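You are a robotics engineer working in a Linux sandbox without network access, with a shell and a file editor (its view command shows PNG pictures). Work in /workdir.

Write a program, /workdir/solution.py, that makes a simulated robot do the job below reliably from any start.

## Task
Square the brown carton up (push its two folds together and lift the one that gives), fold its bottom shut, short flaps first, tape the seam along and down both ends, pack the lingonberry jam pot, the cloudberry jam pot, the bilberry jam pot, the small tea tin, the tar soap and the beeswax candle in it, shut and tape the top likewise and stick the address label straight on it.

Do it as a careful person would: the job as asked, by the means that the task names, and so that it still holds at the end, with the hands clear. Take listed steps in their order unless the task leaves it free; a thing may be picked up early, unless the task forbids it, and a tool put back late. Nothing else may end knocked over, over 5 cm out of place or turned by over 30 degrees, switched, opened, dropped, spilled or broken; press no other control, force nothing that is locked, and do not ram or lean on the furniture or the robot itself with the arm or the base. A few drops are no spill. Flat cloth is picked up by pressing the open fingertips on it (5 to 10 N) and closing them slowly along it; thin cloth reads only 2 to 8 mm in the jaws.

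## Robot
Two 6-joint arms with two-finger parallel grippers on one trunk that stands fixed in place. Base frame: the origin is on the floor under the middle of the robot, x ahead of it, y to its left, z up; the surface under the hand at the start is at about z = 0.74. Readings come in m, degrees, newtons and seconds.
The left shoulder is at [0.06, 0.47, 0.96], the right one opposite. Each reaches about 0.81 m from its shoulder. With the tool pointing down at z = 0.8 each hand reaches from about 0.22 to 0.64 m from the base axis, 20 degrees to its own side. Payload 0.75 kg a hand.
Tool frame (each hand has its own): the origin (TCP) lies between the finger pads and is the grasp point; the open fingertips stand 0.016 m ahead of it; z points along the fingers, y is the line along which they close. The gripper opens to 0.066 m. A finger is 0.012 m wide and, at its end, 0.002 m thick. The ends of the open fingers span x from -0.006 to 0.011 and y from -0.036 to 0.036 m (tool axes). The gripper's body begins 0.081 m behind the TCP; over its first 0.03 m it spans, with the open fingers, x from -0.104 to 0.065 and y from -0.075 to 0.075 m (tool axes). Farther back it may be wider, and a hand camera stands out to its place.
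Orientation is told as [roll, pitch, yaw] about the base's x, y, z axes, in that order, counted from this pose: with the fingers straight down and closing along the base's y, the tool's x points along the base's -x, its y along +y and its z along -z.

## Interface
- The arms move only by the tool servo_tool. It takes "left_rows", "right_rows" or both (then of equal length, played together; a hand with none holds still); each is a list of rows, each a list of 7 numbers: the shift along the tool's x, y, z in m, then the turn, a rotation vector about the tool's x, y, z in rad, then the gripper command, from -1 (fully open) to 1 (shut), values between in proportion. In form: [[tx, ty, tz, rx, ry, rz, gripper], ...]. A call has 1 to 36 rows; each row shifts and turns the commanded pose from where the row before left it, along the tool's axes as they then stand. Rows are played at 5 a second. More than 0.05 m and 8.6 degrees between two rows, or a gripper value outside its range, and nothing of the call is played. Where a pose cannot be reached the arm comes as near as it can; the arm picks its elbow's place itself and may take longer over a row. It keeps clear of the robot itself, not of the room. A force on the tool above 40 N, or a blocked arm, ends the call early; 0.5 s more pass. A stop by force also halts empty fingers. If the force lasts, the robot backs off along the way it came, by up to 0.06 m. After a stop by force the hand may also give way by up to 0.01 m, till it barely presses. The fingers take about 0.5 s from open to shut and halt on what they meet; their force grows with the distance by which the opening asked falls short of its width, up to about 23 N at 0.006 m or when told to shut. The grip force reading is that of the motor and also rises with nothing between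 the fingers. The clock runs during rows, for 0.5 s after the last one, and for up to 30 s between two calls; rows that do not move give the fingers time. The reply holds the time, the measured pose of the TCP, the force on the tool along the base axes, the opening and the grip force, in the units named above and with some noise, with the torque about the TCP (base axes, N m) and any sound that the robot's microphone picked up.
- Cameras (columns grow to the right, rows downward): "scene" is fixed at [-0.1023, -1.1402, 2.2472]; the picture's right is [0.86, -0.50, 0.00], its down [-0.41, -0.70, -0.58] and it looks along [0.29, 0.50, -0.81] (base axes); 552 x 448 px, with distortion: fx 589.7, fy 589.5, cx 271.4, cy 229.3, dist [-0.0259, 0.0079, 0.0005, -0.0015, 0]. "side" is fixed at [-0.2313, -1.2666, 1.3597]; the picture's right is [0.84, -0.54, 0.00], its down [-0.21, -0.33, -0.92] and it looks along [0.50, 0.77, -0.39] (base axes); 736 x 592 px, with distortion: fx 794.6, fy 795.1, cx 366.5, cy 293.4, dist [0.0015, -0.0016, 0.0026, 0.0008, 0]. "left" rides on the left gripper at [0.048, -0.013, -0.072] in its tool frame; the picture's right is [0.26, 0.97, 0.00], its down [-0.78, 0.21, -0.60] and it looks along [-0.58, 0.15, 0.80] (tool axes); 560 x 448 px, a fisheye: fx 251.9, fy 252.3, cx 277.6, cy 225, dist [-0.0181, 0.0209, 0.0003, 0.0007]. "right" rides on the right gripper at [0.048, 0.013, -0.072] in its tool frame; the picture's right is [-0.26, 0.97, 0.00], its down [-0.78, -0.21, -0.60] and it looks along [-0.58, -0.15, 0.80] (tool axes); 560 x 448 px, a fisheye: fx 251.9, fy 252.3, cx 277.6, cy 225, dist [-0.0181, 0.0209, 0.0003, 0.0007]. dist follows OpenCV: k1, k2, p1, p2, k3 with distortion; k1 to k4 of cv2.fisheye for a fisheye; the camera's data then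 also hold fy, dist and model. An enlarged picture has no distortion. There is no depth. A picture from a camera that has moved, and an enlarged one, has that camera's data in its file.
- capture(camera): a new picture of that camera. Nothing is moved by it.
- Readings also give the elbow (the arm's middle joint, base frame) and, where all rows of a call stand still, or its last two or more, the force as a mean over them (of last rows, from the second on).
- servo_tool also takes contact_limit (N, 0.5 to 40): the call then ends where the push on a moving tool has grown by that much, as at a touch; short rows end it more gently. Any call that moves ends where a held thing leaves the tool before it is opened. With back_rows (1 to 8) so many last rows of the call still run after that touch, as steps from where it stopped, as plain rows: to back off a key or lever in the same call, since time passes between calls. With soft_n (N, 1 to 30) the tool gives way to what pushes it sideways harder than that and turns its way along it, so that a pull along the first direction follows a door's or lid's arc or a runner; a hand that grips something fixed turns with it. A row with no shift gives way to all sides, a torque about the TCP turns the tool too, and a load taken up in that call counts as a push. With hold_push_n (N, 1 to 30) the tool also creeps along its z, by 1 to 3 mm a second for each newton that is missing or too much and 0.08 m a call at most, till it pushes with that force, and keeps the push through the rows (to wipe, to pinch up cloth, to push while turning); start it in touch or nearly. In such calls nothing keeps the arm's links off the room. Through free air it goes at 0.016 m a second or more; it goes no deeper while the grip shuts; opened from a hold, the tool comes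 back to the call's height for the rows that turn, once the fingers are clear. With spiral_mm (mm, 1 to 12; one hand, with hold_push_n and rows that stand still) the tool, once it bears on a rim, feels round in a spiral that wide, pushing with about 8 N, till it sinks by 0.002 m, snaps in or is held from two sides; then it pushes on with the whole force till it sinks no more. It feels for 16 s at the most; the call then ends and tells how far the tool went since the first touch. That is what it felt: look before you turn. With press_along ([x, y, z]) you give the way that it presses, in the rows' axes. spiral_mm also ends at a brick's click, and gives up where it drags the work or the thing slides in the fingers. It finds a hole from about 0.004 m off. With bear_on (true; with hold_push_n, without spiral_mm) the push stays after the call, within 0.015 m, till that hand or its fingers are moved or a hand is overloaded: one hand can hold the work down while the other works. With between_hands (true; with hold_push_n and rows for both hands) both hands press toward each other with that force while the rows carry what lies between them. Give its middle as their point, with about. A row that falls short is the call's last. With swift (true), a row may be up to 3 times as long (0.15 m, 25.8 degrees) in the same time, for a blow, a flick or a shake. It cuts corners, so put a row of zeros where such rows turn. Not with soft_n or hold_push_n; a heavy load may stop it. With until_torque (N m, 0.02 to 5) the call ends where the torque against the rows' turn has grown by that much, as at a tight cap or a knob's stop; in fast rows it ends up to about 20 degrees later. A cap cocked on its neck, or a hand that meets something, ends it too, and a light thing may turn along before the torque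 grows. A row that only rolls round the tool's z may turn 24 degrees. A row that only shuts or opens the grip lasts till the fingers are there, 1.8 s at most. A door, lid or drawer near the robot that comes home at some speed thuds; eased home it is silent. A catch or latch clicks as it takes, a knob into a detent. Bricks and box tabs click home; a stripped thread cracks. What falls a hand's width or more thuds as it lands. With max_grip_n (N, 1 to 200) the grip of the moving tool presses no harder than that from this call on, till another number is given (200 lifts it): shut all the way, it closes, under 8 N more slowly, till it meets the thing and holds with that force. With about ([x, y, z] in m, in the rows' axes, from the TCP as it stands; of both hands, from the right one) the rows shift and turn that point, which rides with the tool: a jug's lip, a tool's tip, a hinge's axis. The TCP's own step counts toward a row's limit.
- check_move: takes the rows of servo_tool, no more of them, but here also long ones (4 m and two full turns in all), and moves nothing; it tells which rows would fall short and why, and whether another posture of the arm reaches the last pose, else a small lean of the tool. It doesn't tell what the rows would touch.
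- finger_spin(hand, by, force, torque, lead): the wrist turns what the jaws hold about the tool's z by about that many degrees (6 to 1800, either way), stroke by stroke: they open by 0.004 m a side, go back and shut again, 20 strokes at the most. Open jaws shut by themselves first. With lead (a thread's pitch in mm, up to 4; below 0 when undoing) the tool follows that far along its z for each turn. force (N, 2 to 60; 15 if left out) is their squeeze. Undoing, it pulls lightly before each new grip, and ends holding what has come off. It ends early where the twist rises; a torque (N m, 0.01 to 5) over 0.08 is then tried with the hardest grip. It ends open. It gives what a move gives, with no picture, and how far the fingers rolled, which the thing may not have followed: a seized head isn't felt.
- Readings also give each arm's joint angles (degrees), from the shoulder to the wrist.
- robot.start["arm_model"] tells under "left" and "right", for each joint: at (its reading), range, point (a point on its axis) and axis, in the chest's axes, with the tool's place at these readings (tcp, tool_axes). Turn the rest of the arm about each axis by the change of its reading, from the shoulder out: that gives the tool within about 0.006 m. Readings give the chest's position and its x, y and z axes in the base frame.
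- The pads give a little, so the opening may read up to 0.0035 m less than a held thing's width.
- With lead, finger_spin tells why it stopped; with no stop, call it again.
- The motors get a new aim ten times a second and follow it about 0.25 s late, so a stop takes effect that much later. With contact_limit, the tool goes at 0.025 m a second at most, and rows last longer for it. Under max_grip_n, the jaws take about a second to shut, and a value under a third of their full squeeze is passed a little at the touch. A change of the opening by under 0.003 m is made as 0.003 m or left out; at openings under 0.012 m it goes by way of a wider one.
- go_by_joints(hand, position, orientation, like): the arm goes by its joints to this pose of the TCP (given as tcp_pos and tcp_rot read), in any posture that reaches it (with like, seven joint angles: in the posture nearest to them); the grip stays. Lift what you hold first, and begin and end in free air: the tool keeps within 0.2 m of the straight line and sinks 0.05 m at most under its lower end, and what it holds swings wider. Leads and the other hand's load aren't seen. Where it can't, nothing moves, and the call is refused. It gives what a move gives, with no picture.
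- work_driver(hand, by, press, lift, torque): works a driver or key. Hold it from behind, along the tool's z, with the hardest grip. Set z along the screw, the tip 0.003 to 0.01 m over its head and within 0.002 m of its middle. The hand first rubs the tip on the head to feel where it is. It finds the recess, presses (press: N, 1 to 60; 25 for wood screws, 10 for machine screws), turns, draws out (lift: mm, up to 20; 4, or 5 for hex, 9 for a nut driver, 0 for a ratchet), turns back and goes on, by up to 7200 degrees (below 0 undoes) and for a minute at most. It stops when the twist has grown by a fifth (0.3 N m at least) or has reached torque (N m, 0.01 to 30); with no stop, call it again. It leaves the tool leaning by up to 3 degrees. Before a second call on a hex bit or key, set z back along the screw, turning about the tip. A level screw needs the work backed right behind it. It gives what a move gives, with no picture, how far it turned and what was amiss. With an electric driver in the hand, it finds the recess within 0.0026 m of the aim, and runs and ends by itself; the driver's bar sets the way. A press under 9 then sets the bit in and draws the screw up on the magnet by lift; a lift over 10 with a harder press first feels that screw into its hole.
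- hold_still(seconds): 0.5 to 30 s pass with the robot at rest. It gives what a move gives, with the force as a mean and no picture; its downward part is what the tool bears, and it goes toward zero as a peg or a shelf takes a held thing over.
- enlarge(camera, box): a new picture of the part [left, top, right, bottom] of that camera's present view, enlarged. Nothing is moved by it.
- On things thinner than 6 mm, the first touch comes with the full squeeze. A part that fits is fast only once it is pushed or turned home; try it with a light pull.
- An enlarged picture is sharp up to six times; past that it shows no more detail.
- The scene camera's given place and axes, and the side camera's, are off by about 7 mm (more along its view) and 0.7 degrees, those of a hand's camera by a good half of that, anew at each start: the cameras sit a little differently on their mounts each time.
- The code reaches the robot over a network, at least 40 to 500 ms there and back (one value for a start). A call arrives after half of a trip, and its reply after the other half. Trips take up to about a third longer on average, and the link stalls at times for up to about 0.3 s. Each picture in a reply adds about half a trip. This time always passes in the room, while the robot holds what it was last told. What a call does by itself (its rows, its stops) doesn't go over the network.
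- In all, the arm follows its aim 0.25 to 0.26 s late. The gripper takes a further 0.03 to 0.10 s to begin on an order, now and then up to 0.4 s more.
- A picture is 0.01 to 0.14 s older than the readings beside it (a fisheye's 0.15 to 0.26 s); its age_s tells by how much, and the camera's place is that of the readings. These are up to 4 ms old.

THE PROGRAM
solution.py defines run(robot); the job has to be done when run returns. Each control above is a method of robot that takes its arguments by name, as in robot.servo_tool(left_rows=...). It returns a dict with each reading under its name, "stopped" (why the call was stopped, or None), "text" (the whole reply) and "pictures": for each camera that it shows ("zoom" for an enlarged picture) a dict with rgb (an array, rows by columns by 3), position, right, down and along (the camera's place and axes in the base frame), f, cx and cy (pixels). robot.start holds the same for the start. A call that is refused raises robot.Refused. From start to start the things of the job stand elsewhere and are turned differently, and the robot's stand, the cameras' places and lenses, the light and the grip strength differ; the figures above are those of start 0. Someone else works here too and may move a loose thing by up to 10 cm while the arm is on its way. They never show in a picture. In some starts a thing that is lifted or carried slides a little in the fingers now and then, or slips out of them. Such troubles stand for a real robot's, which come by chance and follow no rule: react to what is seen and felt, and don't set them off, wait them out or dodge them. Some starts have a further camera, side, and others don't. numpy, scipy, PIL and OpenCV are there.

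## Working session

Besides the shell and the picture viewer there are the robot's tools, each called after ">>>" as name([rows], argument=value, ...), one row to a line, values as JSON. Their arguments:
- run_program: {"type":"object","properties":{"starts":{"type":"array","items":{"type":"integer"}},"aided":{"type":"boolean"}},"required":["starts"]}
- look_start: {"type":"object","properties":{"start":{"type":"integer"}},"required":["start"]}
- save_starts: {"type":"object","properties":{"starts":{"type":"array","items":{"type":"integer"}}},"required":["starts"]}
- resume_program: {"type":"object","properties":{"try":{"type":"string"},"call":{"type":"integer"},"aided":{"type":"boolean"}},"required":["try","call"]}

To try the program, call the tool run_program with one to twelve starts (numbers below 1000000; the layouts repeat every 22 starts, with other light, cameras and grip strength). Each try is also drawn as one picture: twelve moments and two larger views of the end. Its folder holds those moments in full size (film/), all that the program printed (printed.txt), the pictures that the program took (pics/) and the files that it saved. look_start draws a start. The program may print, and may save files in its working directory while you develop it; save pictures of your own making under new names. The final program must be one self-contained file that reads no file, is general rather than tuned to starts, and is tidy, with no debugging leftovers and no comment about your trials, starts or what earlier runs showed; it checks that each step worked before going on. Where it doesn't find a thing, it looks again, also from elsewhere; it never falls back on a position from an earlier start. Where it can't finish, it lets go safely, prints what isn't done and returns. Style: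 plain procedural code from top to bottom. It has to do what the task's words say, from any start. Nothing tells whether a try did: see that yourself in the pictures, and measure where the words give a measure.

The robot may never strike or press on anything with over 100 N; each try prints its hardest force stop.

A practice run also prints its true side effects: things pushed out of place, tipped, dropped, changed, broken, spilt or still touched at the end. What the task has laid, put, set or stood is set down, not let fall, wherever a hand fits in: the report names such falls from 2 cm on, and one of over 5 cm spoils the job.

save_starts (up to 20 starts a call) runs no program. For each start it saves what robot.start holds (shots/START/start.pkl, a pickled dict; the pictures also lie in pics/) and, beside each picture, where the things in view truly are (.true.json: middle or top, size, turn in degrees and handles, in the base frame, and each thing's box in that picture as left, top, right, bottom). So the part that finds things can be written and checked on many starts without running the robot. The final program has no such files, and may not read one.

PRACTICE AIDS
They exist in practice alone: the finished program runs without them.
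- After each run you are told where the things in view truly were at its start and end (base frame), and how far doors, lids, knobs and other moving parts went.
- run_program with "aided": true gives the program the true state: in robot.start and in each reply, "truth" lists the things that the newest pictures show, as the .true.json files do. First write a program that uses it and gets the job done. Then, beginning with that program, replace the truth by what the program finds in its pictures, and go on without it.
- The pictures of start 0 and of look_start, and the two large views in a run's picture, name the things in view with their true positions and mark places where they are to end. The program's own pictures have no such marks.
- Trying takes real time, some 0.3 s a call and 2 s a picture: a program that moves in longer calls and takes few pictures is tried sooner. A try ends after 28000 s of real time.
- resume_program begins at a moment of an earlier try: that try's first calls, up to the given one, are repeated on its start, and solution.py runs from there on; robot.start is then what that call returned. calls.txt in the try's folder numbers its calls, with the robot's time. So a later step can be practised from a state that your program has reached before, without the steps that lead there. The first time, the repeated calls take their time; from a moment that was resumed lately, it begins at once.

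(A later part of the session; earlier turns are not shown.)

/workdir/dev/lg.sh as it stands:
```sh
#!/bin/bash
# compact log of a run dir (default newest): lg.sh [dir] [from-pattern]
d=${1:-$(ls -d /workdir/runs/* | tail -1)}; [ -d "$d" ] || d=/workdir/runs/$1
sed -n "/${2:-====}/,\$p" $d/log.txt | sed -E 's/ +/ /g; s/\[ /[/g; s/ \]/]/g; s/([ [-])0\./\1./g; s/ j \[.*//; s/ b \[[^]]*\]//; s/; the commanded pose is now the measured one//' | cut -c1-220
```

>>> run_program(starts=[90,84,92,97,98,99,100,101,102,103], aided=true)

```text
start 90: the program ran to its end; ended at 746 s after 356 calls; force stops 0; side effects: none; picture: runs/102_start90/film.png
truly, at the start (base frame, m): brown carton middle [0.341, -0.328, 0.742], turned -5.0 degrees; lingonberry jam pot middle [0.535, -0.13, 0.771], turned -99.0 degrees; brown carton inside top [0.337, -0.37, 0.818], turned -5.0 degrees; cloudberry jam pot middle [0.344, -0.113, 0.771], turned -146.0 degrees; bilberry jam pot middle [0.382, -0.026, 0.771], turned -110.0 degrees; small tea tin middle [0.3, 0.042, 0.774], turned 50.0 degrees; tar soap middle [0.398, 0.157, 0.753], turned 53.0 degrees; beeswax candle middle [0.415, 0.076, 0.769], turned -7.0 degrees; address label middle [0.51, -0.022, 0.815], turned -89.0 degrees; label feeder middle [0.536, -0.021, 0.777], turned -89.0 degrees; brown carton left bottom flap middle [0.304, -0.408, 0.748], turned to 0.0 degrees (shut 90.0, open 0.0); brown carton front bottom flap middle [0.334, -0.414, 0.742], turned to 0.0 degrees (shut 90.0, open 0.0); brown carton left top flap middle [0.317, -0.243, 0.748], turned to 0.0 degrees (shut 90.0, open 0.0); brown carton front top flap middle [0.348, -0.242, 0.742], turned to 0.0 degrees (shut 90.0, open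 0.0); brown carton back bottom flap middle [0.483, -0.426, 0.751], turned to 0.0 degrees (shut 90.0, open 0.0); brown carton left wall middle [0.311, -0.325, 0.748], turned to 2.0 degrees (shut 90.0, open 0.0)
truly, at the end (base frame, m): brown carton middle [0.347, -0.073, 0.864], turned 171.0 degrees; lingonberry jam pot middle [0.498, -0.776, 0.771], turned -129.0 degrees; brown carton inside top [0.336, -0.149, 0.906], turned 171.0 degrees; cloudberry jam pot middle [0.301, -0.759, 0.771], turned -176.0 degrees; bilberry jam pot middle [0.406, -0.723, 0.771], turned -94.0 degrees; small tea tin middle [0.547, -0.685, 0.774], turned -10.0 degrees; tar soap middle [0.413, 0.206, 0.753], turned 51.0 degrees; beeswax candle middle [0.516, 0.117, 0.769], turned 6.0 degrees; address label middle [0.51, -0.022, 0.815], turned -89.0 degrees; red tape gun middle [0.385, -0.528, 0.767], turned 126.0 degrees; brown carton back bottom flap middle [0.323, -0.194, 0.935], turned to 53.0 degrees (shut 90.0, open 0.0); brown carton back wall middle [0.318, -0.224, 0.864], turned to 92.2 degrees (shut 90.0, open 0.0); brown carton left bottom flap middle [0.401, -0.157, 0.909], turned to 88.7 degrees (shut 90.0, open 0.0); brown carton left wall middle [0.438, -0.165, 0.864], turned to 87.8 degrees (shut 90.0, open 0.0); brown carton back top flap middle [0.318, -0.223, 0.778], turned to 1.4 degrees (shut 90.0, open 0.0); brown carton right bottom flap middle [0.265, -0.139, 0.909], turned to 88.7 degrees (shut 90.0, open 0.0)
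truly, parts that move: brown carton left bottom flap turns from 90 (shut) to 0 (open) degrees: 0 at the start, 0 to 109.8 on the way, 88.7 at the end; brown carton front bottom flap turns from 90 (shut) to 0 (open) degrees: 0 at the start, -11.6 to 90.3 on the way, 52.9 at the end; brown carton left top flap turns from 90 (shut) to 0 (open) degrees: 0 at the start, 0 to 4.7 on the way, 1.2 at the end; brown carton front top flap turns from 90 (shut) to 0 (open) degrees: 0 at the start, -3.6 to 1 on the way, 1 at the end; brown carton back bottom flap turns from 90 (shut) to 0 (open) degrees: 0 at the start, -7.1 to 90.3 on the way, 53 at the end; brown carton left wall turns from 90 (shut) to 0 (open) degrees: 2 at the start, 2 to 135 on the way, 87.8 at the end; brown carton right bottom flap turns from 90 (shut) to 0 (open) degrees: -0 at the start, -0.1 to 112.9 on the way, 88.7 at the end; brown carton back wall turns from 90 (shut) to 0 (open) degrees: 178 at the start, 45 to 178 on the way, 92.2 at the end
GAVE UP tape_seam the tape does not take on an end wall

start 84: the program ran to its end; ended at 1509 s after 818 calls; force stops 0; side effects: none; picture: runs/102_start84/film.png
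truly, at the start (base frame, m): brown carton middle [0.5, -0.125, 0.742], turned -90.0 degrees; lingonberry jam pot middle [0.42, 0.288, 0.771], turned 4.0 degrees; brown carton inside top [0.458, -0.125, 0.818], turned -90.0 degrees; cloudberry jam pot middle [0.563, 0.017, 0.771], turned -25.0 degrees; bilberry jam pot middle [0.456, 0.163, 0.771], turned 16.0 degrees; small tea tin middle [0.453, 0.034, 0.774], turned 106.0 degrees; tar soap middle [0.547, 0.107, 0.753], turned 64.0 degrees; beeswax candle middle [0.331, 0.109, 0.769], turned 136.0 degrees; address label middle [0.655, 0.13, 0.815], turned -90.0 degrees; brown carton left bottom flap middle [0.418, -0.095, 0.748], turned to 0.0 degrees (shut 90.0, open 0.0); brown carton front bottom flap middle [0.414, -0.125, 0.742], turned to 0.0 degrees (shut 90.0, open 0.0); brown carton back bottom flap middle [0.414, -0.275, 0.751], turned to 0.0 degrees (shut 90.0, open 0.0); brown carton left wall middle [0.5, -0.095, 0.748], turned to 2.0 degrees (shut 90.0, open 0.0); brown carton right bottom flap middle [0.417, -0.305, 0.744], turned to -0.0 degrees (shut 90.0, open 0.0); brown carton back wall middle [0.5, -0.275, 0.751], turned to 178.0 degrees (shut 90.0, open 0.0); brown carton right wall middle [0.5, -0.305, 0.744], turned to 2.0 degrees (shut 90.0, open 0.0)
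truly, at the end (base frame, m): brown carton middle [0.4, -0.018, 0.79], turned -6.0 degrees; lingonberry jam pot middle [0.456, -0.133, 0.779], turned -138.0 degrees; brown carton inside top [0.392, -0.095, 0.748], turned -6.0 degrees; cloudberry jam pot middle [0.32, -0.122, 0.779], turned -127.0 degrees; bilberry jam pot middle [0.461, -0.065, 0.779], turned 8.0 degrees; small tea tin middle [0.319, -0.054, 0.781], turned -7.0 degrees; tar soap middle [0.392, -0.059, 0.756], turned 85.0 degrees; beeswax candle middle [0.388, -0.126, 0.772], turned 128.0 degrees; address label middle [0.397, -0.093, 0.84], turned -96.0 degrees; red tape gun middle [0.533, -0.546, 0.769], turned 16.0 degrees; brown carton back wall middle [0.391, -0.172, 0.79], turned to 92.5 degrees (shut 90.0, open 0.0); brown carton back top flap middle [0.395, -0.134, 0.838], turned to 90.3 degrees (shut 90.0, open 0.0); brown carton front top flap middle [0.396, -0.056, 0.838], turned to 90.3 degrees (shut 90.0, open 0.0); brown carton right top flap middle [0.464, -0.103, 0.834], turned to 90.0 degrees (shut 90.0, open 0.0); brown carton left top flap middle [0.327, -0.087, 0.834], turned to 90.0 degrees (shut 90.0, open 0.0)
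truly, parts that move: brown carton left bottom flap turns from 90 (shut) to 0 (open) degrees: 0 at the start, 0 to 107 on the way, 89.7 at the end; brown carton front bottom flap turns from 90 (shut) to 0 (open) degrees: 0 at the start, -1.9 to 90.3 on the way, 90 at the end; brown carton back bottom flap turns from 90 (shut) to 0 (open) degrees: 0 at the start, -7.6 to 90.3 on the way, 90 at the end; brown carton left wall turns from 90 (shut) to 0 (open) degrees: 2 at the start, 2 to 101.9 on the way, 87.5 at the end; brown carton right bottom flap turns from 90 (shut) to 0 (open) degrees: -0 at the start, -0 to 110.1 on the way, 89.7 at the end; brown carton back wall turns from 90 (shut) to 0 (open) degrees: 178 at the start, 45 to 178 on the way, 92.5 at the end; brown carton right wall turns from 90 (shut) to 0 (open) degrees: 2 at the start, 2 to 135 on the way, 87.5 at the end; brown carton right top flap turns from 90 (shut) to 0 (open) degrees: -0 at the start, -0 to 105.2 on the way, 90 at the end

start 92: the program ran to its end; ended at 1513 s after 839 calls; force stops 0; side effects: none; picture: runs/102_start92/film.png
truly, at the start (base frame, m): brown carton middle [0.429, -0.24, 0.742], turned -86.0 degrees; lingonberry jam pot middle [0.429, 0.048, 0.771], turned 14.0 degrees; brown carton inside top [0.387, -0.243, 0.818], turned -86.0 degrees; cloudberry jam pot middle [0.343, 0.161, 0.771], turned -66.0 degrees; bilberry jam pot middle [0.479, 0.16, 0.771], turned 138.0 degrees; small tea tin middle [0.445, 0.278, 0.774], turned 19.0 degrees; tar soap middle [0.314, 0.086, 0.753], turned -7.0 degrees; beeswax candle middle [0.415, -0.06, 0.769], turned -37.0 degrees; address label middle [0.545, 0.032, 0.815], turned -110.0 degrees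; brown carton left bottom flap middle [0.345, -0.215, 0.748], turned to 0.0 degrees (shut 90.0, open 0.0); brown carton left wall middle [0.427, -0.21, 0.748], turned to 2.0 degrees (shut 90.0, open 0.0); brown carton front bottom flap middle [0.343, -0.245, 0.742], turned to 0.0 degrees (shut 90.0, open 0.0); brown carton left top flap middle [0.509, -0.205, 0.748], turned to 0.0 degrees (shut 90.0, open 0.0); brown carton front top flap middle [0.515, -0.234, 0.742], turned to 0.0 degrees (shut 90.0, open 0.0); label feeder middle [0.57, 0.023, 0.777], turned -110.0 degrees; brown carton back bottom flap middle [0.353, -0.395, 0.751], turned to 0.0 degrees (shut 90.0, open 0.0)
truly, at the end (base frame, m): brown carton middle [0.356, -0.043, 0.79], turned -6.0 degrees; lingonberry jam pot middle [0.415, -0.163, 0.779], turned 59.0 degrees; brown carton inside top [0.348, -0.119, 0.748], turned -6.0 degrees; cloudberry jam pot middle [0.269, -0.147, 0.779], turned 92.0 degrees; bilberry jam pot middle [0.42, -0.095, 0.779], turned -174.0 degrees; small tea tin middle [0.276, -0.076, 0.781], turned 84.0 degrees; tar soap middle [0.35, -0.086, 0.756], turned 84.0 degrees; beeswax candle middle [0.344, -0.154, 0.772], turned -122.0 degrees; address label middle [0.353, -0.117, 0.84], turned -95.0 degrees; red tape gun middle [0.49, -0.62, 0.769], turned 15.0 degrees; brown carton back top flap middle [0.349, -0.158, 0.838], turned to 90.3 degrees (shut 90.0, open 0.0); brown carton back wall middle [0.344, -0.196, 0.79], turned to 91.8 degrees (shut 90.0, open 0.0); brown carton right top flap middle [0.419, -0.128, 0.834], turned to 90.0 degrees (shut 90.0, open 0.0); brown carton left top flap middle [0.282, -0.111, 0.834], turned to 90.0 degrees (shut 90.0, open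 0.0); brown carton right wall middle [0.457, -0.131, 0.79], turned to 88.2 degrees (shut 90.0, open 0.0); brown carton back bottom flap middle [0.349, -0.158, 0.742], turned to 90.0 degrees (shut 90.0, open 0.0)
truly, parts that move: brown carton left bottom flap turns from 90 (shut) to 0 (open) degrees: 0 at the start, 0 to 105.1 on the way, 89.7 at the end; brown carton left wall turns from 90 (shut) to 0 (open) degrees: 2 at the start, 2 to 101.5 on the way, 88.2 at the end; brown carton front bottom flap turns from 90 (shut) to 0 (open) degrees: 0 at the start, -8.8 to 90.3 on the way, 90 at the end; brown carton left top flap turns from 90 (shut) to 0 (open) degrees: 0 at the start, 0 to 108 on the way, 90 at the end; brown carton front top flap turns from 90 (shut) to 0 (open) degrees: 0 at the start, -7.5 to 90.3 on the way, 90.2 at the end; brown carton back bottom flap turns from 90 (shut) to 0 (open) degrees: 0 at the start, -5.8 to 90.3 on the way, 90 at the end; brown carton right bottom flap turns from 90 (shut) to 0 (open) degrees: -0 at the start, -0.1 to 110.2 on the way, 89.7 at the end; brown carton back wall turns from 90 (shut) to 0 (open) degrees: 178 at the start, 45 to 178 on the way, 91.8 at the end

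start 97: the program ran to its end; ended at 1393 s after 746 calls; force stops 0; side effects: none; picture: runs/102_start97/film.png
truly, at the start (base frame, m): brown carton middle [0.448, -0.206, 0.742], turned -69.0 degrees; lingonberry jam pot middle [0.614, -0.045, 0.771], turned -141.0 degrees; brown carton inside top [0.409, -0.221, 0.818], turned -69.0 degrees; cloudberry jam pot middle [0.404, 0.085, 0.771], turned 140.0 degrees; bilberry jam pot middle [0.515, 0.242, 0.771], turned -14.0 degrees; small tea tin middle [0.416, 0.276, 0.774], turned -126.0 degrees; tar soap middle [0.399, -0.024, 0.753], turned -167.0 degrees; beeswax candle middle [0.315, 0.12, 0.769], turned 53.0 degrees; address label middle [0.643, 0.073, 0.815], turned -79.0 degrees; brown carton left bottom flap middle [0.36, -0.208, 0.748], turned to 0.0 degrees (shut 90.0, open 0.0); brown carton front bottom flap middle [0.367, -0.237, 0.742], turned to 0.0 degrees (shut 90.0, open 0.0); brown carton left wall middle [0.437, -0.178, 0.748], turned to 2.0 degrees (shut 90.0, open 0.0); brown carton back bottom flap middle [0.422, -0.377, 0.751], turned to 0.0 degrees (shut 90.0, open 0.0); brown carton back wall middle [0.502, -0.346, 0.751], turned to 178.0 degrees (shut 90.0, open 0.0); brown carton left top flap middle [0.514, -0.148, 0.748], turned to 0.0 degrees (shut 90.0, open 0.0); brown carton front top flap middle [0.528, -0.175, 0.742], turned to 0.0 degrees (shut 90.0, open 0.0)
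truly, at the end (base frame, m): brown carton middle [0.391, -0.034, 0.79], turned -7.0 degrees; lingonberry jam pot middle [0.443, -0.151, 0.779], turned 33.0 degrees; brown carton inside top [0.382, -0.11, 0.748], turned -7.0 degrees; cloudberry jam pot middle [0.303, -0.135, 0.779], turned 41.0 degrees; bilberry jam pot middle [0.452, -0.088, 0.779], turned 54.0 degrees; small tea tin middle [0.311, -0.07, 0.781], turned -58.0 degrees; tar soap middle [0.385, -0.077, 0.756], turned -97.0 degrees; beeswax candle middle [0.376, -0.142, 0.772], turned 76.0 degrees; address label middle [0.385, -0.113, 0.84], turned -96.0 degrees; red tape gun middle [0.519, -0.591, 0.769], turned -7.0 degrees; brown carton back top flap middle [0.383, -0.149, 0.838], turned to 90.3 degrees (shut 90.0, open 0.0); brown carton back wall middle [0.379, -0.187, 0.79], turned to 92.6 degrees (shut 90.0, open 0.0); brown carton right top flap middle [0.453, -0.12, 0.834], turned to 90.0 degrees (shut 90.0, open 0.0); brown carton left top flap middle [0.317, -0.1, 0.834], turned to 90.0 degrees (shut 90.0, open 0.0); brown carton front top flap middle [0.386, -0.072, 0.838], turned to 90.2 degrees (shut 90.0, open 0.0); brown carton back bottom flap middle [0.383, -0.149, 0.742], turned to 90.0 degrees (shut 90.0, open 0.0)
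truly, parts that move: brown carton left bottom flap turns from 90 (shut) to 0 (open) degrees: 0 at the start, 0 to 108.3 on the way, 89.7 at the end; brown carton front bottom flap turns from 90 (shut) to 0 (open) degrees: 0 at the start, -1.4 to 90.3 on the way, 90 at the end; brown carton left wall turns from 90 (shut) to 0 (open) degrees: 2 at the start, 2 to 102 on the way, 87.4 at the end; brown carton back bottom flap turns from 90 (shut) to 0 (open) degrees: 0 at the start, -4.5 to 90.3 on the way, 90 at the end; brown carton back wall turns from 90 (shut) to 0 (open) degrees: 178 at the start, 45 to 178 on the way, 92.6 at the end; brown carton left top flap turns from 90 (shut) to 0 (open) degrees: 0 at the start, 0 to 107.8 on the way, 90 at the end; brown carton front top flap turns from 90 (shut) to 0 (open) degrees: 0 at the start, -7.6 to 90.3 on the way, 90.2 at the end; brown carton right bottom flap turns from 90 (shut) to 0 (open) degrees: -0 at the start, -0 to 112.1 on the way, 89.7 at the end

start 98: the program ran to its end; ended at 1538 s after 871 calls; force stops 0; side effects: none; picture: runs/102_start98/film.png
truly, at the start (base frame, m): brown carton middle [0.468, -0.327, 0.742], turned -92.0 degrees; lingonberry jam pot middle [0.441, -0.063, 0.771], turned 91.0 degrees; brown carton inside top [0.426, -0.326, 0.818], turned -92.0 degrees; cloudberry jam pot middle [0.511, -0.127, 0.771], turned -101.0 degrees; bilberry jam pot middle [0.44, 0.072, 0.771], turned 144.0 degrees; small tea tin middle [0.35, -0.033, 0.774], turned 145.0 degrees; tar soap middle [0.348, -0.129, 0.753], turned -102.0 degrees; beeswax candle middle [0.351, 0.092, 0.769], turned -152.0 degrees; address label middle [0.618, -0.112, 0.815],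 turned -84.0 degrees; brown carton front bottom flap middle [0.382, -0.324, 0.742], turned to 0.0 degrees (shut 90.0, open 0.0); brown carton left bottom flap middle [0.387, -0.294, 0.748], turned to 0.0 degrees (shut 90.0, open 0.0); brown carton back bottom flap middle [0.377, -0.474, 0.751], turned to 0.0 degrees (shut 90.0, open 0.0); brown carton left wall middle [0.469, -0.297, 0.748], turned to 2.0 degrees (shut 90.0, open 0.0); brown carton right bottom flap middle [0.38, -0.504, 0.744], turned to -0.0 degrees (shut 90.0, open 0.0); brown carton back wall middle [0.464, -0.477, 0.751], turned to 178.0 degrees (shut 90.0, open 0.0); brown carton right wall middle [0.463, -0.507, 0.744], turned to 2.0 degrees (shut 90.0, open 0.0)
truly, at the end (base frame, m): brown carton middle [0.36, -0.19, 0.79], turned 0.0 degrees; lingonberry jam pot middle [0.429, -0.297, 0.779], turned 124.0 degrees; brown carton inside top [0.36, -0.266, 0.748], turned 0.0 degrees; cloudberry jam pot middle [0.293, -0.298, 0.779], turned -127.0 degrees; bilberry jam pot middle [0.43, -0.234, 0.779], turned -134.0 degrees; small tea tin middle [0.289, -0.233, 0.781], turned -16.0 degrees; tar soap middle [0.363, -0.235, 0.756], turned -90.0 degrees; beeswax candle middle [0.362, -0.302, 0.772], turned 28.0 degrees; address label middle [0.36, -0.266, 0.84], turned -89.0 degrees; brown carton back top flap middle [0.367, -0.305, 0.838], turned to 90.3 degrees (shut 90.0, open 0.0); brown carton back wall middle [0.367, -0.343, 0.79], turned to 92.5 degrees (shut 90.0, open 0.0); brown carton left top flap middle [0.295, -0.265, 0.834], turned to 89.9 degrees (shut 90.0, open 0.0); brown carton right top flap middle [0.432, -0.267, 0.834], turned to 89.9 degrees (shut 90.0, open 0.0); brown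 carton front top flap middle [0.36, -0.228, 0.838], turned to 90.3 degrees (shut 90.0, open 0.0); brown carton left wall middle [0.257, -0.267, 0.79], turned to 87.5 degrees (shut 90.0, open 0.0); brown carton right wall middle [0.47, -0.265, 0.79], turned to 87.5 degrees (shut 90.0, open 0.0)
truly, parts that move: brown carton front bottom flap turns from 90 (shut) to 0 (open) degrees: 0 at the start, -1.6 to 90.3 on the way, 90 at the end; brown carton left bottom flap turns from 90 (shut) to 0 (open) degrees: 0 at the start, 0 to 104.2 on the way, 89.7 at the end; brown carton back bottom flap turns from 90 (shut) to 0 (open) degrees: 0 at the start, -7.1 to 90.3 on the way, 90 at the end; brown carton left wall turns from 90 (shut) to 0 (open) degrees: 2 at the start, 2 to 100.6 on the way, 87.5 at the end; brown carton right bottom flap turns from 90 (shut) to 0 (open) degrees: -0 at the start, -0 to 108.7 on the way, 89.7 at the end; brown carton back wall turns from 90 (shut) to 0 (open) degrees: 178 at the start, 45 to 178 on the way, 92.5 at the end; brown carton right wall turns from 90 (shut) to 0 (open) degrees: 2 at the start, 2 to 135 on the way, 87.5 at the end; brown carton back top flap turns from 90 (shut) to 0 (open) degrees: 0 at the start, -5.7 to 90.3 on the way, 90.3 at the end

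start 99: the program ran to its end; ended at 1438 s after 733 calls; force stops 0; side effects: none; picture: runs/102_start99/film.png
truly, at the start (base frame, m): brown carton middle [0.463, -0.125, 0.742], turned -96.0 degrees; lingonberry jam pot middle [0.582, 0.04, 0.771], turned -177.0 degrees; brown carton inside top [0.422, -0.121, 0.818], turned -96.0 degrees; cloudberry jam pot middle [0.36, 0.078, 0.771], turned 178.0 degrees; bilberry jam pot middle [0.352, 0.171, 0.771], turned 70.0 degrees; small tea tin middle [0.45, 0.185, 0.774], turned -1.0 degrees; tar soap middle [0.494, 0.282, 0.753], turned -86.0 degrees; beeswax candle middle [0.452, 0.042, 0.769], turned -46.0 degrees; address label middle [0.625, 0.159, 0.815], turned -93.0 degrees; brown carton left bottom flap middle [0.384, -0.087, 0.748], turned to 0.0 degrees (shut 90.0, open 0.0); brown carton front bottom flap middle [0.378, -0.117, 0.742], turned to 0.0 degrees (shut 90.0, open 0.0); brown carton back bottom flap middle [0.363, -0.266, 0.751], turned to 0.0 degrees (shut 90.0, open 0.0); brown carton left wall middle [0.466, -0.095, 0.748], turned to 2.0 degrees (shut 90.0, open 0.0); brown carton right bottom flap middle [0.364, -0.296, 0.744], turned to -0.0 degrees (shut 90.0, open 0.0); brown carton back wall middle [0.449, -0.274, 0.751], turned to 178.0 degrees (shut 90.0, open 0.0); brown carton left top flap middle [0.548, -0.103, 0.748], turned to 0.0 degrees (shut 90.0, open 0.0)
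truly, at the end (base frame, m): brown carton middle [0.38, -0.03, 0.79], turned -6.0 degrees; lingonberry jam pot middle [0.438, -0.148, 0.779], turned 36.0 degrees; brown carton inside top [0.373, -0.106, 0.748], turned -6.0 degrees; cloudberry jam pot middle [0.302, -0.132, 0.779], turned 57.0 degrees; bilberry jam pot middle [0.449, -0.076, 0.779], turned 147.0 degrees; small tea tin middle [0.299, -0.065, 0.781], turned 92.0 degrees; tar soap middle [0.373, -0.072, 0.756], turned -96.0 degrees; beeswax candle middle [0.372, -0.132, 0.772], turned -3.0 degrees; address label middle [0.625, 0.159, 0.815], turned -93.0 degrees; brown carton back top flap middle [0.375, -0.153, 0.861], turned to 52.9 degrees (shut 90.0, open 0.0); red tape gun middle [0.646, -0.451, 0.768], turned -159.0 degrees; brown carton back wall middle [0.372, -0.183, 0.79], turned to 92.5 degrees (shut 90.0, open 0.0); brown carton front top flap middle [0.378, -0.06, 0.861], turned to 52.9 degrees (shut 90.0, open 0.0); brown carton right top flap middle [0.444, -0.114, 0.835], turned to 88.7 degrees (shut 90.0, open 0.0); brown carton left top flap middle [0.308, -0.098, 0.835], turned to 88.7 degrees (shut 90.0, open 0.0); label feeder middle [0.651, 0.158, 0.777], turned -93.0 degrees
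truly, parts that move: brown carton left bottom flap turns from 90 (shut) to 0 (open) degrees: 0 at the start, 0 to 107.8 on the way, 89.7 at the end; brown carton front bottom flap turns from 90 (shut) to 0 (open) degrees: 0 at the start, -1.8 to 90.3 on the way, 90 at the end; brown carton back bottom flap turns from 90 (shut) to 0 (open) degrees: 0 at the start, -5.3 to 90.3 on the way, 90 at the end; brown carton left wall turns from 90 (shut) to 0 (open) degrees: 2 at the start, 2 to 135 on the way, 87.5 at the end; brown carton right bottom flap turns from 90 (shut) to 0 (open) degrees: -0 at the start, -0 to 111.2 on the way, 89.7 at the end; brown carton back wall turns from 90 (shut) to 0 (open) degrees: 178 at the start, 45 to 178 on the way, 92.5 at the end; brown carton left top flap turns from 90 (shut) to 0 (open) degrees: 0 at the start, 0 to 108.4 on the way, 88.7 at the end; brown carton back top flap turns from 90 (shut) to 0 (open) degrees: 0 at the start, -6.6 to 90.3 on the way, 52.9 at the end
GAVE UP tape_seam the tape does not take on an end wall

start 100: the program ran to its end; ended at 1408 s after 818 calls; force stops 0; side effects: none; picture: runs/102_start100/film.png
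truly, at the start (base frame, m): brown carton middle [0.496, -0.14, 0.742], turned -109.0 degrees; lingonberry jam pot middle [0.539, 0.046, 0.771], turned 123.0 degrees; brown carton inside top [0.457, -0.126, 0.818], turned -109.0 degrees; cloudberry jam pot middle [0.525, 0.289, 0.771], turned 69.0 degrees; bilberry jam pot middle [0.454, 0.052, 0.771], turned -130.0 degrees; small tea tin middle [0.648, 0.261, 0.774], turned -132.0 degrees; tar soap middle [0.534, 0.144, 0.753], turned 32.0 degrees; beeswax candle middle [0.381, 0.239, 0.769], turned 56.0 degrees; address label middle [0.655, 0.13, 0.815], turned -90.0 degrees; brown carton left bottom flap middle [0.428, -0.084, 0.748], turned to 0.0 degrees (shut 90.0, open 0.0); brown carton front bottom flap middle [0.415, -0.112, 0.742], turned to 0.0 degrees (shut 90.0, open 0.0); label feeder middle [0.681, 0.13, 0.777], turned -90.0 degrees; brown carton back bottom flap middle [0.366, -0.253, 0.751], turned to 0.0 degrees (shut 90.0, open 0.0); brown carton left wall middle [0.506, -0.111, 0.748], turned to 2.0 degrees (shut 90.0, open 0.0); brown carton right bottom flap middle [0.359, -0.283, 0.744], turned to -0.0 degrees (shut 90.0, open 0.0); brown carton back wall middle [0.447, -0.282, 0.751], turned to 178.0 degrees (shut 90.0, open 0.0)
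truly, at the end (base frame, m): brown carton middle [0.404, -0.024, 0.79], turned -7.0 degrees; lingonberry jam pot middle [0.46, -0.14, 0.779], turned 151.0 degrees; brown carton inside top [0.394, -0.1, 0.748], turned -7.0 degrees; cloudberry jam pot middle [0.322, -0.127, 0.779], turned -76.0 degrees; bilberry jam pot middle [0.468, -0.075, 0.779], turned 30.0 degrees; small tea tin middle [0.329, -0.053, 0.781], turned -98.0 degrees; tar soap middle [0.4, -0.065, 0.756], turned 82.0 degrees; beeswax candle middle [0.394, -0.137, 0.772], turned -30.0 degrees; address label middle [0.395, -0.097, 0.84], turned -98.0 degrees; red tape gun middle [0.554, -0.569, 0.769], turned 38.0 degrees; brown carton back wall middle [0.39, -0.177, 0.79], turned to 92.5 degrees (shut 90.0, open 0.0); brown carton back top flap middle [0.395, -0.139, 0.838], turned to 90.3 degrees (shut 90.0, open 0.0); brown carton right top flap middle [0.465, -0.11, 0.834], turned to 90.0 degrees (shut 90.0, open 0.0); brown carton front top flap middle [0.399, -0.061, 0.838], turned to 90.2 degrees (shut 90.0, open 0.0); brown carton left top flap middle [0.329, -0.09, 0.834], turned to 90.0 degrees (shut 90.0, open 0.0)
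truly, parts that move: brown carton left bottom flap turns from 90 (shut) to 0 (open) degrees: 0 at the start, 0 to 105.1 on the way, 89.7 at the end; brown carton front bottom flap turns from 90 (shut) to 0 (open) degrees: 0 at the start, -1.1 to 90.3 on the way, 90 at the end; brown carton back bottom flap turns from 90 (shut) to 0 (open) degrees: 0 at the start, -4.4 to 90.3 on the way, 90 at the end; brown carton left wall turns from 90 (shut) to 0 (open) degrees: 2 at the start, 2 to 100.6 on the way, 87.5 at the end; brown carton right bottom flap turns from 90 (shut) to 0 (open) degrees: -0 at the start, -0.1 to 108.1 on the way, 89.7 at the end; brown carton back wall turns from 90 (shut) to 0 (open) degrees: 178 at the start, 45 to 178 on the way, 92.5 at the end; brown carton right wall turns from 90 (shut) to 0 (open) degrees: 2 at the start, 2 to 135 on the way, 87.5 at the end; brown carton right top flap turns from 90 (shut) to 0 (open) degrees: -0 at the start, -0.1 to 102.6 on the way, 90 at the end

start 101: the program ran to its end; ended at 1248 s after 669 calls; force stops 0; side effects: parcel right top is still touched; picture: runs/102_start101/film.png
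truly, at the start (base frame, m): brown carton middle [0.45, -0.375, 0.742], turned -90.0 degrees; lingonberry jam pot middle [0.498, -0.055, 0.771], turned 158.0 degrees; brown carton inside top [0.408, -0.375, 0.818], turned -90.0 degrees; cloudberry jam pot middle [0.388, 0.056, 0.771], turned -103.0 degrees; bilberry jam pot middle [0.495, 0.042, 0.771], turned -72.0 degrees; small tea tin middle [0.546, -0.231, 0.774], turned -142.0 degrees; tar soap middle [0.39, -0.226, 0.753], turned 114.0 degrees; beeswax candle middle [0.315, 0.055, 0.769], turned 166.0 degrees; address label middle [0.605, -0.12, 0.815], turned -90.0 degrees; brown carton left bottom flap middle [0.368, -0.345, 0.748], turned to 0.0 degrees (shut 90.0, open 0.0); brown carton front bottom flap middle [0.364, -0.375, 0.742], turned to 0.0 degrees (shut 90.0, open 0.0); brown carton back bottom flap middle [0.364, -0.525, 0.751], turned to 0.0 degrees (shut 90.0, open 0.0); brown carton left wall middle [0.45, -0.345, 0.748], turned to 2.0 degrees (shut 90.0, open 0.0); brown carton right bottom flap middle [0.368, -0.555, 0.744], turned to -0.0 degrees (shut 90.0, open 0.0); label feeder middle [0.631, -0.12, 0.777], turned -90.0 degrees; brown carton back wall middle [0.45, -0.525, 0.751], turned to 178.0 degrees (shut 90.0, open 0.0)
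truly, at the end (base frame, m): brown carton middle [0.435, -0.452, 0.865], turned -97.0 degrees; lingonberry jam pot middle [0.306, -0.469, 0.877], turned -6.0 degrees; brown carton inside top [0.359, -0.488, 0.841], turned -97.0 degrees; cloudberry jam pot middle [0.312, -0.424, 0.786], turned 154.0 degrees; bilberry jam pot middle [0.312, -0.378, 0.818], turned 37.0 degrees; small tea tin middle [0.412, -0.422, 0.79], turned -146.0 degrees; tar soap middle [0.369, -0.436, 0.79], turned 154.0 degrees; beeswax candle middle [0.315, -0.45, 0.834], turned 21.0 degrees; address label middle [0.605, -0.12, 0.815], turned -90.0 degrees; brown carton right top flap middle [0.351, -0.447, 1.013], turned to -37.3 degrees (shut 90.0, open 0.0); brown carton right wall middle [0.352, -0.502, 0.958], turned to 87.5 degrees (shut 90.0, open 0.0); brown carton right bottom flap middle [0.354, -0.523, 0.903], turned to 89.7 degrees (shut 90.0, open 0.0); brown carton front top flap middle [0.435, -0.375, 0.906], turned to -1.1 degrees (shut 90.0, open 0.0); brown carton back top flap middle [0.281, -0.376, 0.902], turned to 0.2 degrees (shut 90.0, open 0.0); brown carton back wall middle [0.282, -0.452, 0.862], turned to 92.5 degrees (shut 90.0, open 0.0); brown carton back bottom flap middle [0.32, -0.495, 0.842], turned to 90.0 degrees (shut 90.0, open 0.0)
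truly, parts that move: brown carton left bottom flap turns from 90 (shut) to 0 (open) degrees: 0 at the start, 0 to 107.5 on the way, 89.7 at the end; brown carton front bottom flap turns from 90 (shut) to 0 (open) degrees: 0 at the start, -1.5 to 90.3 on the way, 90 at the end; brown carton back bottom flap turns from 90 (shut) to 0 (open) degrees: 0 at the start, -6.4 to 90.3 on the way, 90 at the end; brown carton left wall turns from 90 (shut) to 0 (open) degrees: 2 at the start, 2 to 102.4 on the way, 87.4 at the end; brown carton right bottom flap turns from 90 (shut) to 0 (open) degrees: -0 at the start, -0 to 110.2 on the way, 89.7 at the end; brown carton back wall turns from 90 (shut) to 0 (open) degrees: 178 at the start, 45 to 178 on the way, 92.5 at the end; brown carton right wall turns from 90 (shut) to 0 (open) degrees: 2 at the start, 2 to 135 on the way, 87.5 at the end; brown carton back top flap turns from 90 (shut) to 0 (open) degrees: 0 at the start, -5.7 to 4.7 on the way, 0.2 at the end
GAVE UP shut_top the box is not seen to stand

start 102: the program ran to its end; ended at 1527 s after 798 calls; force stops 2, the hardest at 42 N; side effects: none; picture: runs/102_start102/film.png
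truly, at the start (base frame, m): brown carton middle [0.492, -0.179, 0.742], turned -90.0 degrees; lingonberry jam pot middle [0.463, 0.011, 0.771], turned -120.0 degrees; brown carton inside top [0.45, -0.179, 0.818], turned -90.0 degrees; cloudberry jam pot middle [0.335, 0.017, 0.771], turned -67.0 degrees; bilberry jam pot middle [0.496, 0.105, 0.771], turned -87.0 degrees; small tea tin middle [0.567, -0.004, 0.774], turned 1.0 degrees; tar soap middle [0.554, 0.266, 0.753], turned -61.0 degrees; beeswax candle middle [0.388, 0.128, 0.769], turned 46.0 degrees; address label middle [0.616, 0.113, 0.815], turned -100.0 degrees; brown carton back bottom flap middle [0.405, -0.328, 0.751], turned to 0.0 degrees (shut 90.0, open 0.0); brown carton front bottom flap middle [0.406, -0.178, 0.742], turned to 0.0 degrees (shut 90.0, open 0.0); brown carton left bottom flap middle [0.41, -0.148, 0.748], turned to 0.0 degrees (shut 90.0, open 0.0); brown carton back wall middle [0.491, -0.329, 0.751], turned to 178.0 degrees (shut 90.0, open 0.0); brown carton left wall middle [0.493, -0.149, 0.748], turned to 2.0 degrees (shut 90.0, open 0.0); brown carton right bottom flap middle [0.409, -0.359, 0.744], turned to -0.0 degrees (shut 90.0, open 0.0); brown carton right wall middle [0.491, -0.359, 0.744], turned to 2.0 degrees (shut 90.0, open 0.0)
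truly, at the end (base frame, m): brown carton middle [0.385, -0.03, 0.79], turned -6.0 degrees; lingonberry jam pot middle [0.443, -0.148, 0.779], turned 155.0 degrees; brown carton inside top [0.377, -0.107, 0.748], turned -6.0 degrees; cloudberry jam pot middle [0.307, -0.13, 0.779], turned 133.0 degrees; bilberry jam pot middle [0.447, -0.081, 0.779], turned -38.0 degrees; small tea tin middle [0.305, -0.058, 0.781], turned 111.0 degrees; tar soap middle [0.378, -0.076, 0.756], turned -96.0 degrees; beeswax candle middle [0.375, -0.14, 0.772], turned -11.0 degrees; address label middle [0.381, -0.106, 0.84], turned -95.0 degrees; red tape gun middle [0.522, -0.596, 0.769], turned 20.0 degrees; brown carton back wall middle [0.376, -0.184, 0.79], turned to 92.5 degrees (shut 90.0, open 0.0); brown carton back top flap middle [0.38, -0.146, 0.838], turned to 90.3 degrees (shut 90.0, open 0.0); brown carton right top flap middle [0.449, -0.115, 0.834], turned to 90.0 degrees (shut 90.0, open 0.0); brown carton left top flap middle [0.313, -0.098, 0.834], turned to 90.0 degrees (shut 90.0, open 0.0); brown carton front top flap middle [0.381, -0.068, 0.838], turned to 90.2 degrees (shut 90.0, open 0.0)
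truly, parts that move: brown carton back bottom flap turns from 90 (shut) to 0 (open) degrees: 0 at the start, -5.1 to 90.3 on the way, 90 at the end; brown carton front bottom flap turns from 90 (shut) to 0 (open) degrees: 0 at the start, -1.8 to 90.3 on the way, 90 at the end; brown carton left bottom flap turns from 90 (shut) to 0 (open) degrees: 0 at the start, 0 to 108.4 on the way, 89.7 at the end; brown carton back wall turns from 90 (shut) to 0 (open) degrees: 178 at the start, 45 to 178 on the way, 92.5 at the end; brown carton left wall turns from 90 (shut) to 0 (open) degrees: 2 at the start, 2 to 101.5 on the way, 87.5 at the end; brown carton right bottom flap turns from 90 (shut) to 0 (open) degrees: -0 at the start, -0 to 110.8 on the way, 89.7 at the end; brown carton right wall turns from 90 (shut) to 0 (open) degrees: 2 at the start, 2 to 135 on the way, 87.5 at the end; brown carton right top flap turns from 90 (shut) to 0 (open) degrees: -0 at the start, -0.1 to 105.4 on the way, 90 at the end

start 103: the program ran to its end; ended at 1487 s after 814 calls; force stops 2, the hardest at 46 N; side effects: none; picture: runs/102_start103/film.png
truly, at the start (base frame, m): brown carton middle [0.46, -0.398, 0.742], turned -76.0 degrees; lingonberry jam pot middle [0.336, 0.102, 0.771], turned -24.0 degrees; brown carton inside top [0.419, -0.408, 0.818], turned -76.0 degrees; cloudberry jam pot middle [0.353, -0.197, 0.771], turned 112.0 degrees; bilberry jam pot middle [0.471, -0.104, 0.771], turned 124.0 degrees; small tea tin middle [0.298, -0.278, 0.774], turned 174.0 degrees; tar soap middle [0.531, 0.018, 0.753], turned -58.0 degrees; beeswax candle middle [0.339, -0.005, 0.769], turned -132.0 degrees; address label middle [0.65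, -0.121, 0.815], turned -102.0 degrees; brown carton left bottom flap middle [0.373, -0.388, 0.748], turned to 0.0 degrees (shut 90.0, open 0.0); brown carton front bottom flap middle [0.376, -0.418, 0.742], turned to 0.0 degrees (shut 90.0, open 0.0); brown carton left wall middle [0.453, -0.369, 0.748], turned to 2.0 degrees (shut 90.0, open 0.0); brown carton back bottom flap middle [0.412, -0.564, 0.751], turned to 0.0 degrees (shut 90.0, open 0.0); brown carton left top flap middle [0.533, -0.349, 0.748], turned to 0.0 degrees (shut 90.0, open 0.0); brown carton back wall middle [0.496, -0.544, 0.751], turned to 178.0 degrees (shut 90.0, open 0.0); brown carton right bottom flap middle [0.423, -0.593, 0.744], turned to -0.0 degrees (shut 90.0, open 0.0)
truly, at the end (base frame, m): brown carton middle [0.381, -0.185, 0.79], turned 1.0 degrees; lingonberry jam pot middle [0.451, -0.295, 0.779], turned -57.0 degrees; brown carton inside top [0.383, -0.262, 0.748], turned 1.0 degrees; cloudberry jam pot middle [0.312, -0.294, 0.779], turned -162.0 degrees; bilberry jam pot middle [0.452, -0.232, 0.779], turned -135.0 degrees; small tea tin middle [0.306, -0.233, 0.781], turned -25.0 degrees; tar soap middle [0.38, -0.229, 0.756], turned -89.0 degrees; beeswax candle middle [0.384, -0.297, 0.772], turned -117.0 degrees; address label middle [0.385, -0.264, 0.84], turned -89.0 degrees; brown carton back top flap middle [0.39, -0.301, 0.838], turned to 90.3 degrees (shut 90.0, open 0.0); brown carton back wall middle [0.391, -0.339, 0.79], turned to 92.5 degrees (shut 90.0, open 0.0); brown carton left top flap middle [0.317, -0.262, 0.834], turned to 90.0 degrees (shut 90.0, open 0.0); brown carton right top flap middle [0.455, -0.262, 0.834], turned to 90.0 degrees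 (shut 90.0, open 0.0); brown carton front top flap middle [0.382, -0.224, 0.838], turned to 90.3 degrees (shut 90.0, open 0.0); brown carton left wall middle [0.279, -0.265, 0.79], turned to 87.5 degrees (shut 90.0, open 0.0); brown carton back bottom flap middle [0.39, -0.301, 0.742], turned to 90.0 degrees (shut 90.0, open 0.0)
truly, parts that move: brown carton left bottom flap turns from 90 (shut) to 0 (open) degrees: 0 at the start, 0 to 104.5 on the way, 89.7 at the end; brown carton front bottom flap turns from 90 (shut) to 0 (open) degrees: 0 at the start, -1.2 to 90.3 on the way, 90 at the end; brown carton left wall turns from 90 (shut) to 0 (open) degrees: 2 at the start, 2 to 100.8 on the way, 87.5 at the end; brown carton back bottom flap turns from 90 (shut) to 0 (open) degrees: 0 at the start, -6.5 to 90.3 on the way, 90 at the end; brown carton left top flap turns from 90 (shut) to 0 (open) degrees: 0 at the start, 0 to 107.9 on the way, 90 at the end; brown carton back wall turns from 90 (shut) to 0 (open) degrees: 178 at the start, 45 to 178 on the way, 92.5 at the end; brown carton right bottom flap turns from 90 (shut) to 0 (open) degrees: -0 at the start, -0 to 108.7 on the way, 89.7 at the end; brown carton right wall turns from 90 (shut) to 0 (open) degrees: 2 at the start, 2 to 135 on the way, 87.5 at the end
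```

```bash
cd /workdir; bash dev/lg.sh 102_start90 '==== *tape_seam' | grep -v "look_round\|park:" | head -48 | cut -c1-170; echo; bash dev/lg.sh 102_start99 '==== *shut_top' | sed -n '/==== *tape_seam/,$p' | head -40 | cut -c1-170
```

```text
==== tape_seam 335 t695 01:59:11
[336] t700 T take_gun:1926 r p [.365 -.629 .919] e [-1 2 -2] [0 1 1] F [0 0 3] gap 66
 gun [.414 -.602 14.919] .74
 ERR still_there gun ? cpu 0
[338] t702 take_gun:1930 r p [.363 -.633 .809] e [-3 0 -2] [0 0 0] F [-1 1 3] gap 66
[339] t704 take_gun:1932 r p [.366 -.632 .761] e [-1 1 0] [0 0 0] F [0 -1 4] gap 66
[340] t707 take_gun:1933 r p [.367 -.632 .761] e [0 1 0] [0 0 0] F [3 -2 5] gap 22
[341] t710 take_gun:1934 r p [.361 -.628 .846] e [-6 5 -15] [1 2 0] F [0 0 -11] gap 22
[342] t712 take_gun:1935 r p [.366 -.631 .984] e [-1 2 -17] [1 2 0] F [2 0 -10] gap 22
[344] t723 swing_gun:1954 r p [.34 -.42 1.185] e [6 -4 -12] [0 3 -1] F [2 0 -9] gap 22
[345] !! ['heard: thud', 'stopped in row 13 (right hand): the held thing left the tool']
[345] t727 tape_seam:2124 r p [.351 -.328 1.067] e [0 0 0] [0 0 0] F [1 0 1] gap 0
[346] t729 tape_seam:2126 r p [.351 -.299 1.069] e [-1 -2 -3] [0 1 0] F [-4 -1 -3] gap 0
 @347 bb=90 K=93 fb=90 lb=90 rb=90 rt=1 R=87 [.347, -.074, .864] 171.0 90
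 @348 bb=90 K=93 fb=90 lb=90 rb=90 rt=1 R=87 [.347, -.074, .864] 171.0 90
[349] t732 tape_seam:2128 r p [.349 -.313 1.183] e [0 -1 -3] [0 1 0] F [-3 0 -6] gap 0
[350] t734 tape_seam:2130 r p [.428 -.229 1.186] e [-1 -1 0] [0 1 0] F [-7 -3 -5] gap 0
[351] t736 settle_gun:1988 r p [.459 -.186 1.153] e [0 -2 -3] [0 0 0] F [-9 -4 -4] gap 0
GAVE UP the tape does not take on an end wall
[352] t738 let_go:2416 l p [.269 -.153 .919] e [4 -5 0] [-4 1 1] F [2 0 17] gap 66
[353] t740 lift_off:1420 l p [.263 -.148 .982] e [-2 0 -57] [2 1 0] F [0 -1 -5] gap 66
[355] t744 travel:306 r p [.46 -.183 1.155] e [2 0 -1] [0 0 0] F [0 0 0] gap 66
==== end 356 t746 02:00:32

==== tape_seam 711 t1390 02:12:55
[712] t1395 T take_gun:1926 r p [.444 -.516 .916] e [-5 1 -5] [0 1 0] F [-6 0 0] gap 66
 gun [.506 -.525 -18.116] .92
 ERR still_there gun ? cpu 0
[714] t1397 T take_gun:1926 r p [.444 -.523 .916] e [-5 2 -5] [0 1 0] F [-6 2 0] gap 66
 gun [.506 -.525 -18.026] .89
 ERR still_there gun ? cpu 0
[716] t1399 take_gun:1930 r p [.449 -.523 .81] e [-1 1 -1] [0 0 0] F [2 0 4] gap 66
[717] t1401 take_gun:1932 r p [.447 -.524 .76] e [-3 1 -1] [0 0 0] F [1 1 4] gap 66
[718] t1404 take_gun:1933 r p [.446 -.525 .758] e [-3 0 -3] [0 0 0] F [0 0 5] gap 22
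[719] t1406 take_gun:1934 r p [.44 -.525 .845] e [-10 0 -16] [0 2 0] F [1 -1 -10] gap 22
[720] t1409 take_gun:1935 r p [.446 -.525 .981] e [-3 -1 -20] [0 3 0] F [3 -1 -11] gap 22
[721] t1414 swing_gun:1954 r p [.396 -.376 1.111] e [3 -4 -13] [-1 2 0] F [10 -1 -2] gap 22
[722] !! ['heard: thud', 'stopped in row 5 (right hand): the held thing left the tool']
[722] t1416 tape_seam:2124 r p [.39 -.374 1.038] e [0 0 0] [0 0 0] F [-2 2 0] gap 0
[723] t1420 tape_seam:2126 r p [.402 -.255 .999] e [-2 -2 0] [-1 0 0] F [-5 -2 1] gap 0
 @724 bb=90 bt=90 K=92 ft=90 lb=90 lt=90 L=88 [.38, -.03, .79] -6.0 90
 @725 bb=90 bt=90 K=92 ft=90 lb=90 lt=90 L=88 [.38, -.03, .79] -6.0 90
[726] t1424 tape_seam:2128 r p [.406 -.268 1.106] e [3 0 -8] [0 1 0] F [2 0 -5] gap 0
[727] t1425 tape_seam:2130 r p [.474 -.181 1.11] e [-2 -2 -2] [0 0 0] F [-8 -4 -3] gap 0
[728] t1427 settle_gun:1988 r p [.503 -.135 1.081] e [-1 -2 -2] [-1 0 0] F [-8 -4 -1] gap 0
GAVE UP the tape does not take on an end wall
[729] t1429 let_go:2416 l p [.314 -.114 .849] e [3 -7 0] [-4 0 0] F [-2 4 17] gap 66
[730] t1431 lift_off:1420 l p [.308 -.103 .918] e [-3 4 -51] [2 1 0] F [2 0 -6] gap 66
[731] t1434 T park:1124 l p [.362 .318 1.053] e [2 -2 -7] [0 1 0] F [9 -4 3] gap 66
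[732] t1436 travel:306 r p [.505 -.133 1.083] e [1 0 0] [0 0 0] F [-10 -4 -2] gap 66
[733] t1438 T park:1124 r p [.363 -.469 1.054] e [3 1 -6] [0 1 1] F [9 0 2] gap 66
==== end 733 t1438 02:14:16
```

```bash
cd /workdir; bash dev/lg.sh 102_start101 '==== *shut_top' | head -50 | cut -c1-190
```

```text
==== shut_top 629 t1167 02:09:12
[630] t1171 travel:306 r p [.253 -.37 1.119] e [0 -1 -3] [0 1 0] F [2 2 4] gap 0
[631] t1173 T splay_flaps:1767 r p [.366 -.216 .989] e [-3 -2 -6] [-1 1 0] F [-6 -6 -3] gap 0
[632] t1174 splay_flaps:1768 r p [.368 -.215 .909] e [-1 -1 -1] [0 0 0] F [0 1 5] gap 0
[633] t1177 splay_flaps:1770 r p [.368 -.163 .904] e [1 -7 -6] [-1 1 -1] F [-8 -10 -1] gap 0
[634] t1178 splay_flaps:1771 r p [.367 -.214 .898] e [-2 0 -12] [-1 1 0] F [8 7 -1] gap 0
[635] t1180 splay_flaps:1768 r p [.37 -.272 .902] e [0 3 -8] [-1 1 0] F [8 5 -1] gap 0
[636] t1183 splay_flaps:1770 r p [.369 -.329 .908] e [-3 3 -2] [0 0 0] F [9 7 -1] gap 0
[637] t1184 splay_flaps:1771 r p [.367 -.279 .912] e [-4 -4 2] [1 -1 0] F [-8 -3 -1] gap 0
[638] t1185 splay_flaps:1772 r p [.371 -.275 .989] e [1 0 -6] [0 0 0] F [1 1 -5] gap 0
[639] t1187 T look_at:905 l p [.215 -.099 1.084] e [-3 2 -11] [1 1 0] F [-2 12 -4] gap 66
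[641] t1189 travel:306 r p [.371 -.274 .99] e [1 0 -5] [0 0 0] F [5 2 -4] gap 66
[642] t1191 T look_at:905 r p [.254 -.368 1.119] e [2 0 -2] [0 0 0] F [5 2 3] gap 66
[644] t1193 T park:1124 l p [.363 .319 1.052] e [3 -1 -8] [1 1 0] F [8 -4 1] gap 66
 box [.355 -.26 2.19 93.393 .822 -1.871 .754 7.023] .87
 ERR find_box -8,+0,+0.2 tilt 90 f-2/0 n7/0 l1/-1 r1/-1 at [.355 -.26] 2 cpu 3
[645] t1197 T slide_box:2226 r p [.353 -.339 .967] e [-4 -2 -5] [0 1 0] F [-6 -3 -1] gap 66
[646] t1198 slide_box:2227 r p [.357 -.337 .94] e [-1 0 -2] [0 0 0] F [0 0 3] gap 66
[647] t1201 slide_box:2229 r p [.357 -.337 .843] e [-1 0 1] [0 0 0] F [1 0 4] gap 66
[648] t1203 slide_box:2231 r p [.356 -.337 .842] e [-2 0 0] [0 0 0] F [1 0 5] gap 3
[649] t1207 slide_box:2232 r p [.36 -.191 .842] e [4 -11 0] [-1 0 -1] F [-6 -10 7] gap 3
[650] t1208 slide_box:2234 r p [.359 -.185 .842] e [4 -5 0] [-1 0 -1] F [-4 -9 7] gap 3
[651] t1210 slide_box:2235 r p [.354 -.179 .841] e [-1 1 -1] [0 0 0] F [-2 -4 4] gap 40
[652] t1212 lift_off:1420 r p [.35 -.176 .958] e [-6 5 -14] [-1 1 0] F [1 0 -6] gap 40
[653] t1214 T look_at:905 l p [.228 .055 1.083] e [0 -1 -12] [2 1 0] F [4 -10 3] gap 66
[655] t1215 travel:306 r p [.349 -.175 .959] e [-6 5 -13] [-1 1 0] F [3 2 -4] gap 66
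[656] t1217 T look_at:905 r p [.233 -.212 1.116] e [1 1 -6] [-1 1 0] F [4 6 5] gap 66
[658] t1219 T park:1124 l p [.359 .32 1.052] e [-1 0 -8] [1 1 0] F [-2 -1 -4] gap 66
 box [.373 -.11 -5.836 92.858 2.391 .019 -.482 5.163] .96
 ERR find_box -2,+1,+0.2 tilt 90 f0/0 n5/0 l-0/-1 r2/0 at [.373 -.11] -6 cpu 3
[659] t1224 T crease_short_flap:1786 r p [.503 -.112 .994] e [-4 -3 -10] [-1 1 0] F [-7 -8 0] gap 66
[660] t1225 crease_short_flap:1787 r p [.506 -.113 .955] e [-1 -3 -4] [0 1 0] F [0 0 4] gap 66
[661] t1231 crease_short_flap:1788 r p [.447 -.107 .847] e [0 -3 -4] [-1 0 0] F [-6 -8 4] gap 65
[662] t1234 crease_short_flap:1789 r p [.438 -.101 .994] e [-5 2 -34] [-2 3 0] F [1 2 -12] gap 66
[664] t1236 T look_at:905 r p [.241 -.215 1.106] e [-1 2 -15] [-3 1 1] F [5 8 -3] gap 66
 box [.279 -.011 -17.923 99.117 45.024 -14.696 -18.633 63.942] .24
[667] t1242 T look_at:905 r p [.34 -.282 1.108] e [-1 -5 -14] [-2 1 0] F [-6 -1 -11] gap 66
 box [.487 -.162 14.115 83.199 18.423 47.561 -15.598 47.593] .17
 ERR find_box +28,+80,+56.2 tilt 122 f55/-43 n5/? l-0/-1 r2/0 at [.373 -.11] -6 cpu 7
GAVE UP the box is not seen to stand
[669] t1248 T park:1124 r p [.36 -.471 1.055] e [0 -1 -5] [0 1 0] F [-1 -1 -5] gap 66
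==== end 669 t1248 02:11:02
```

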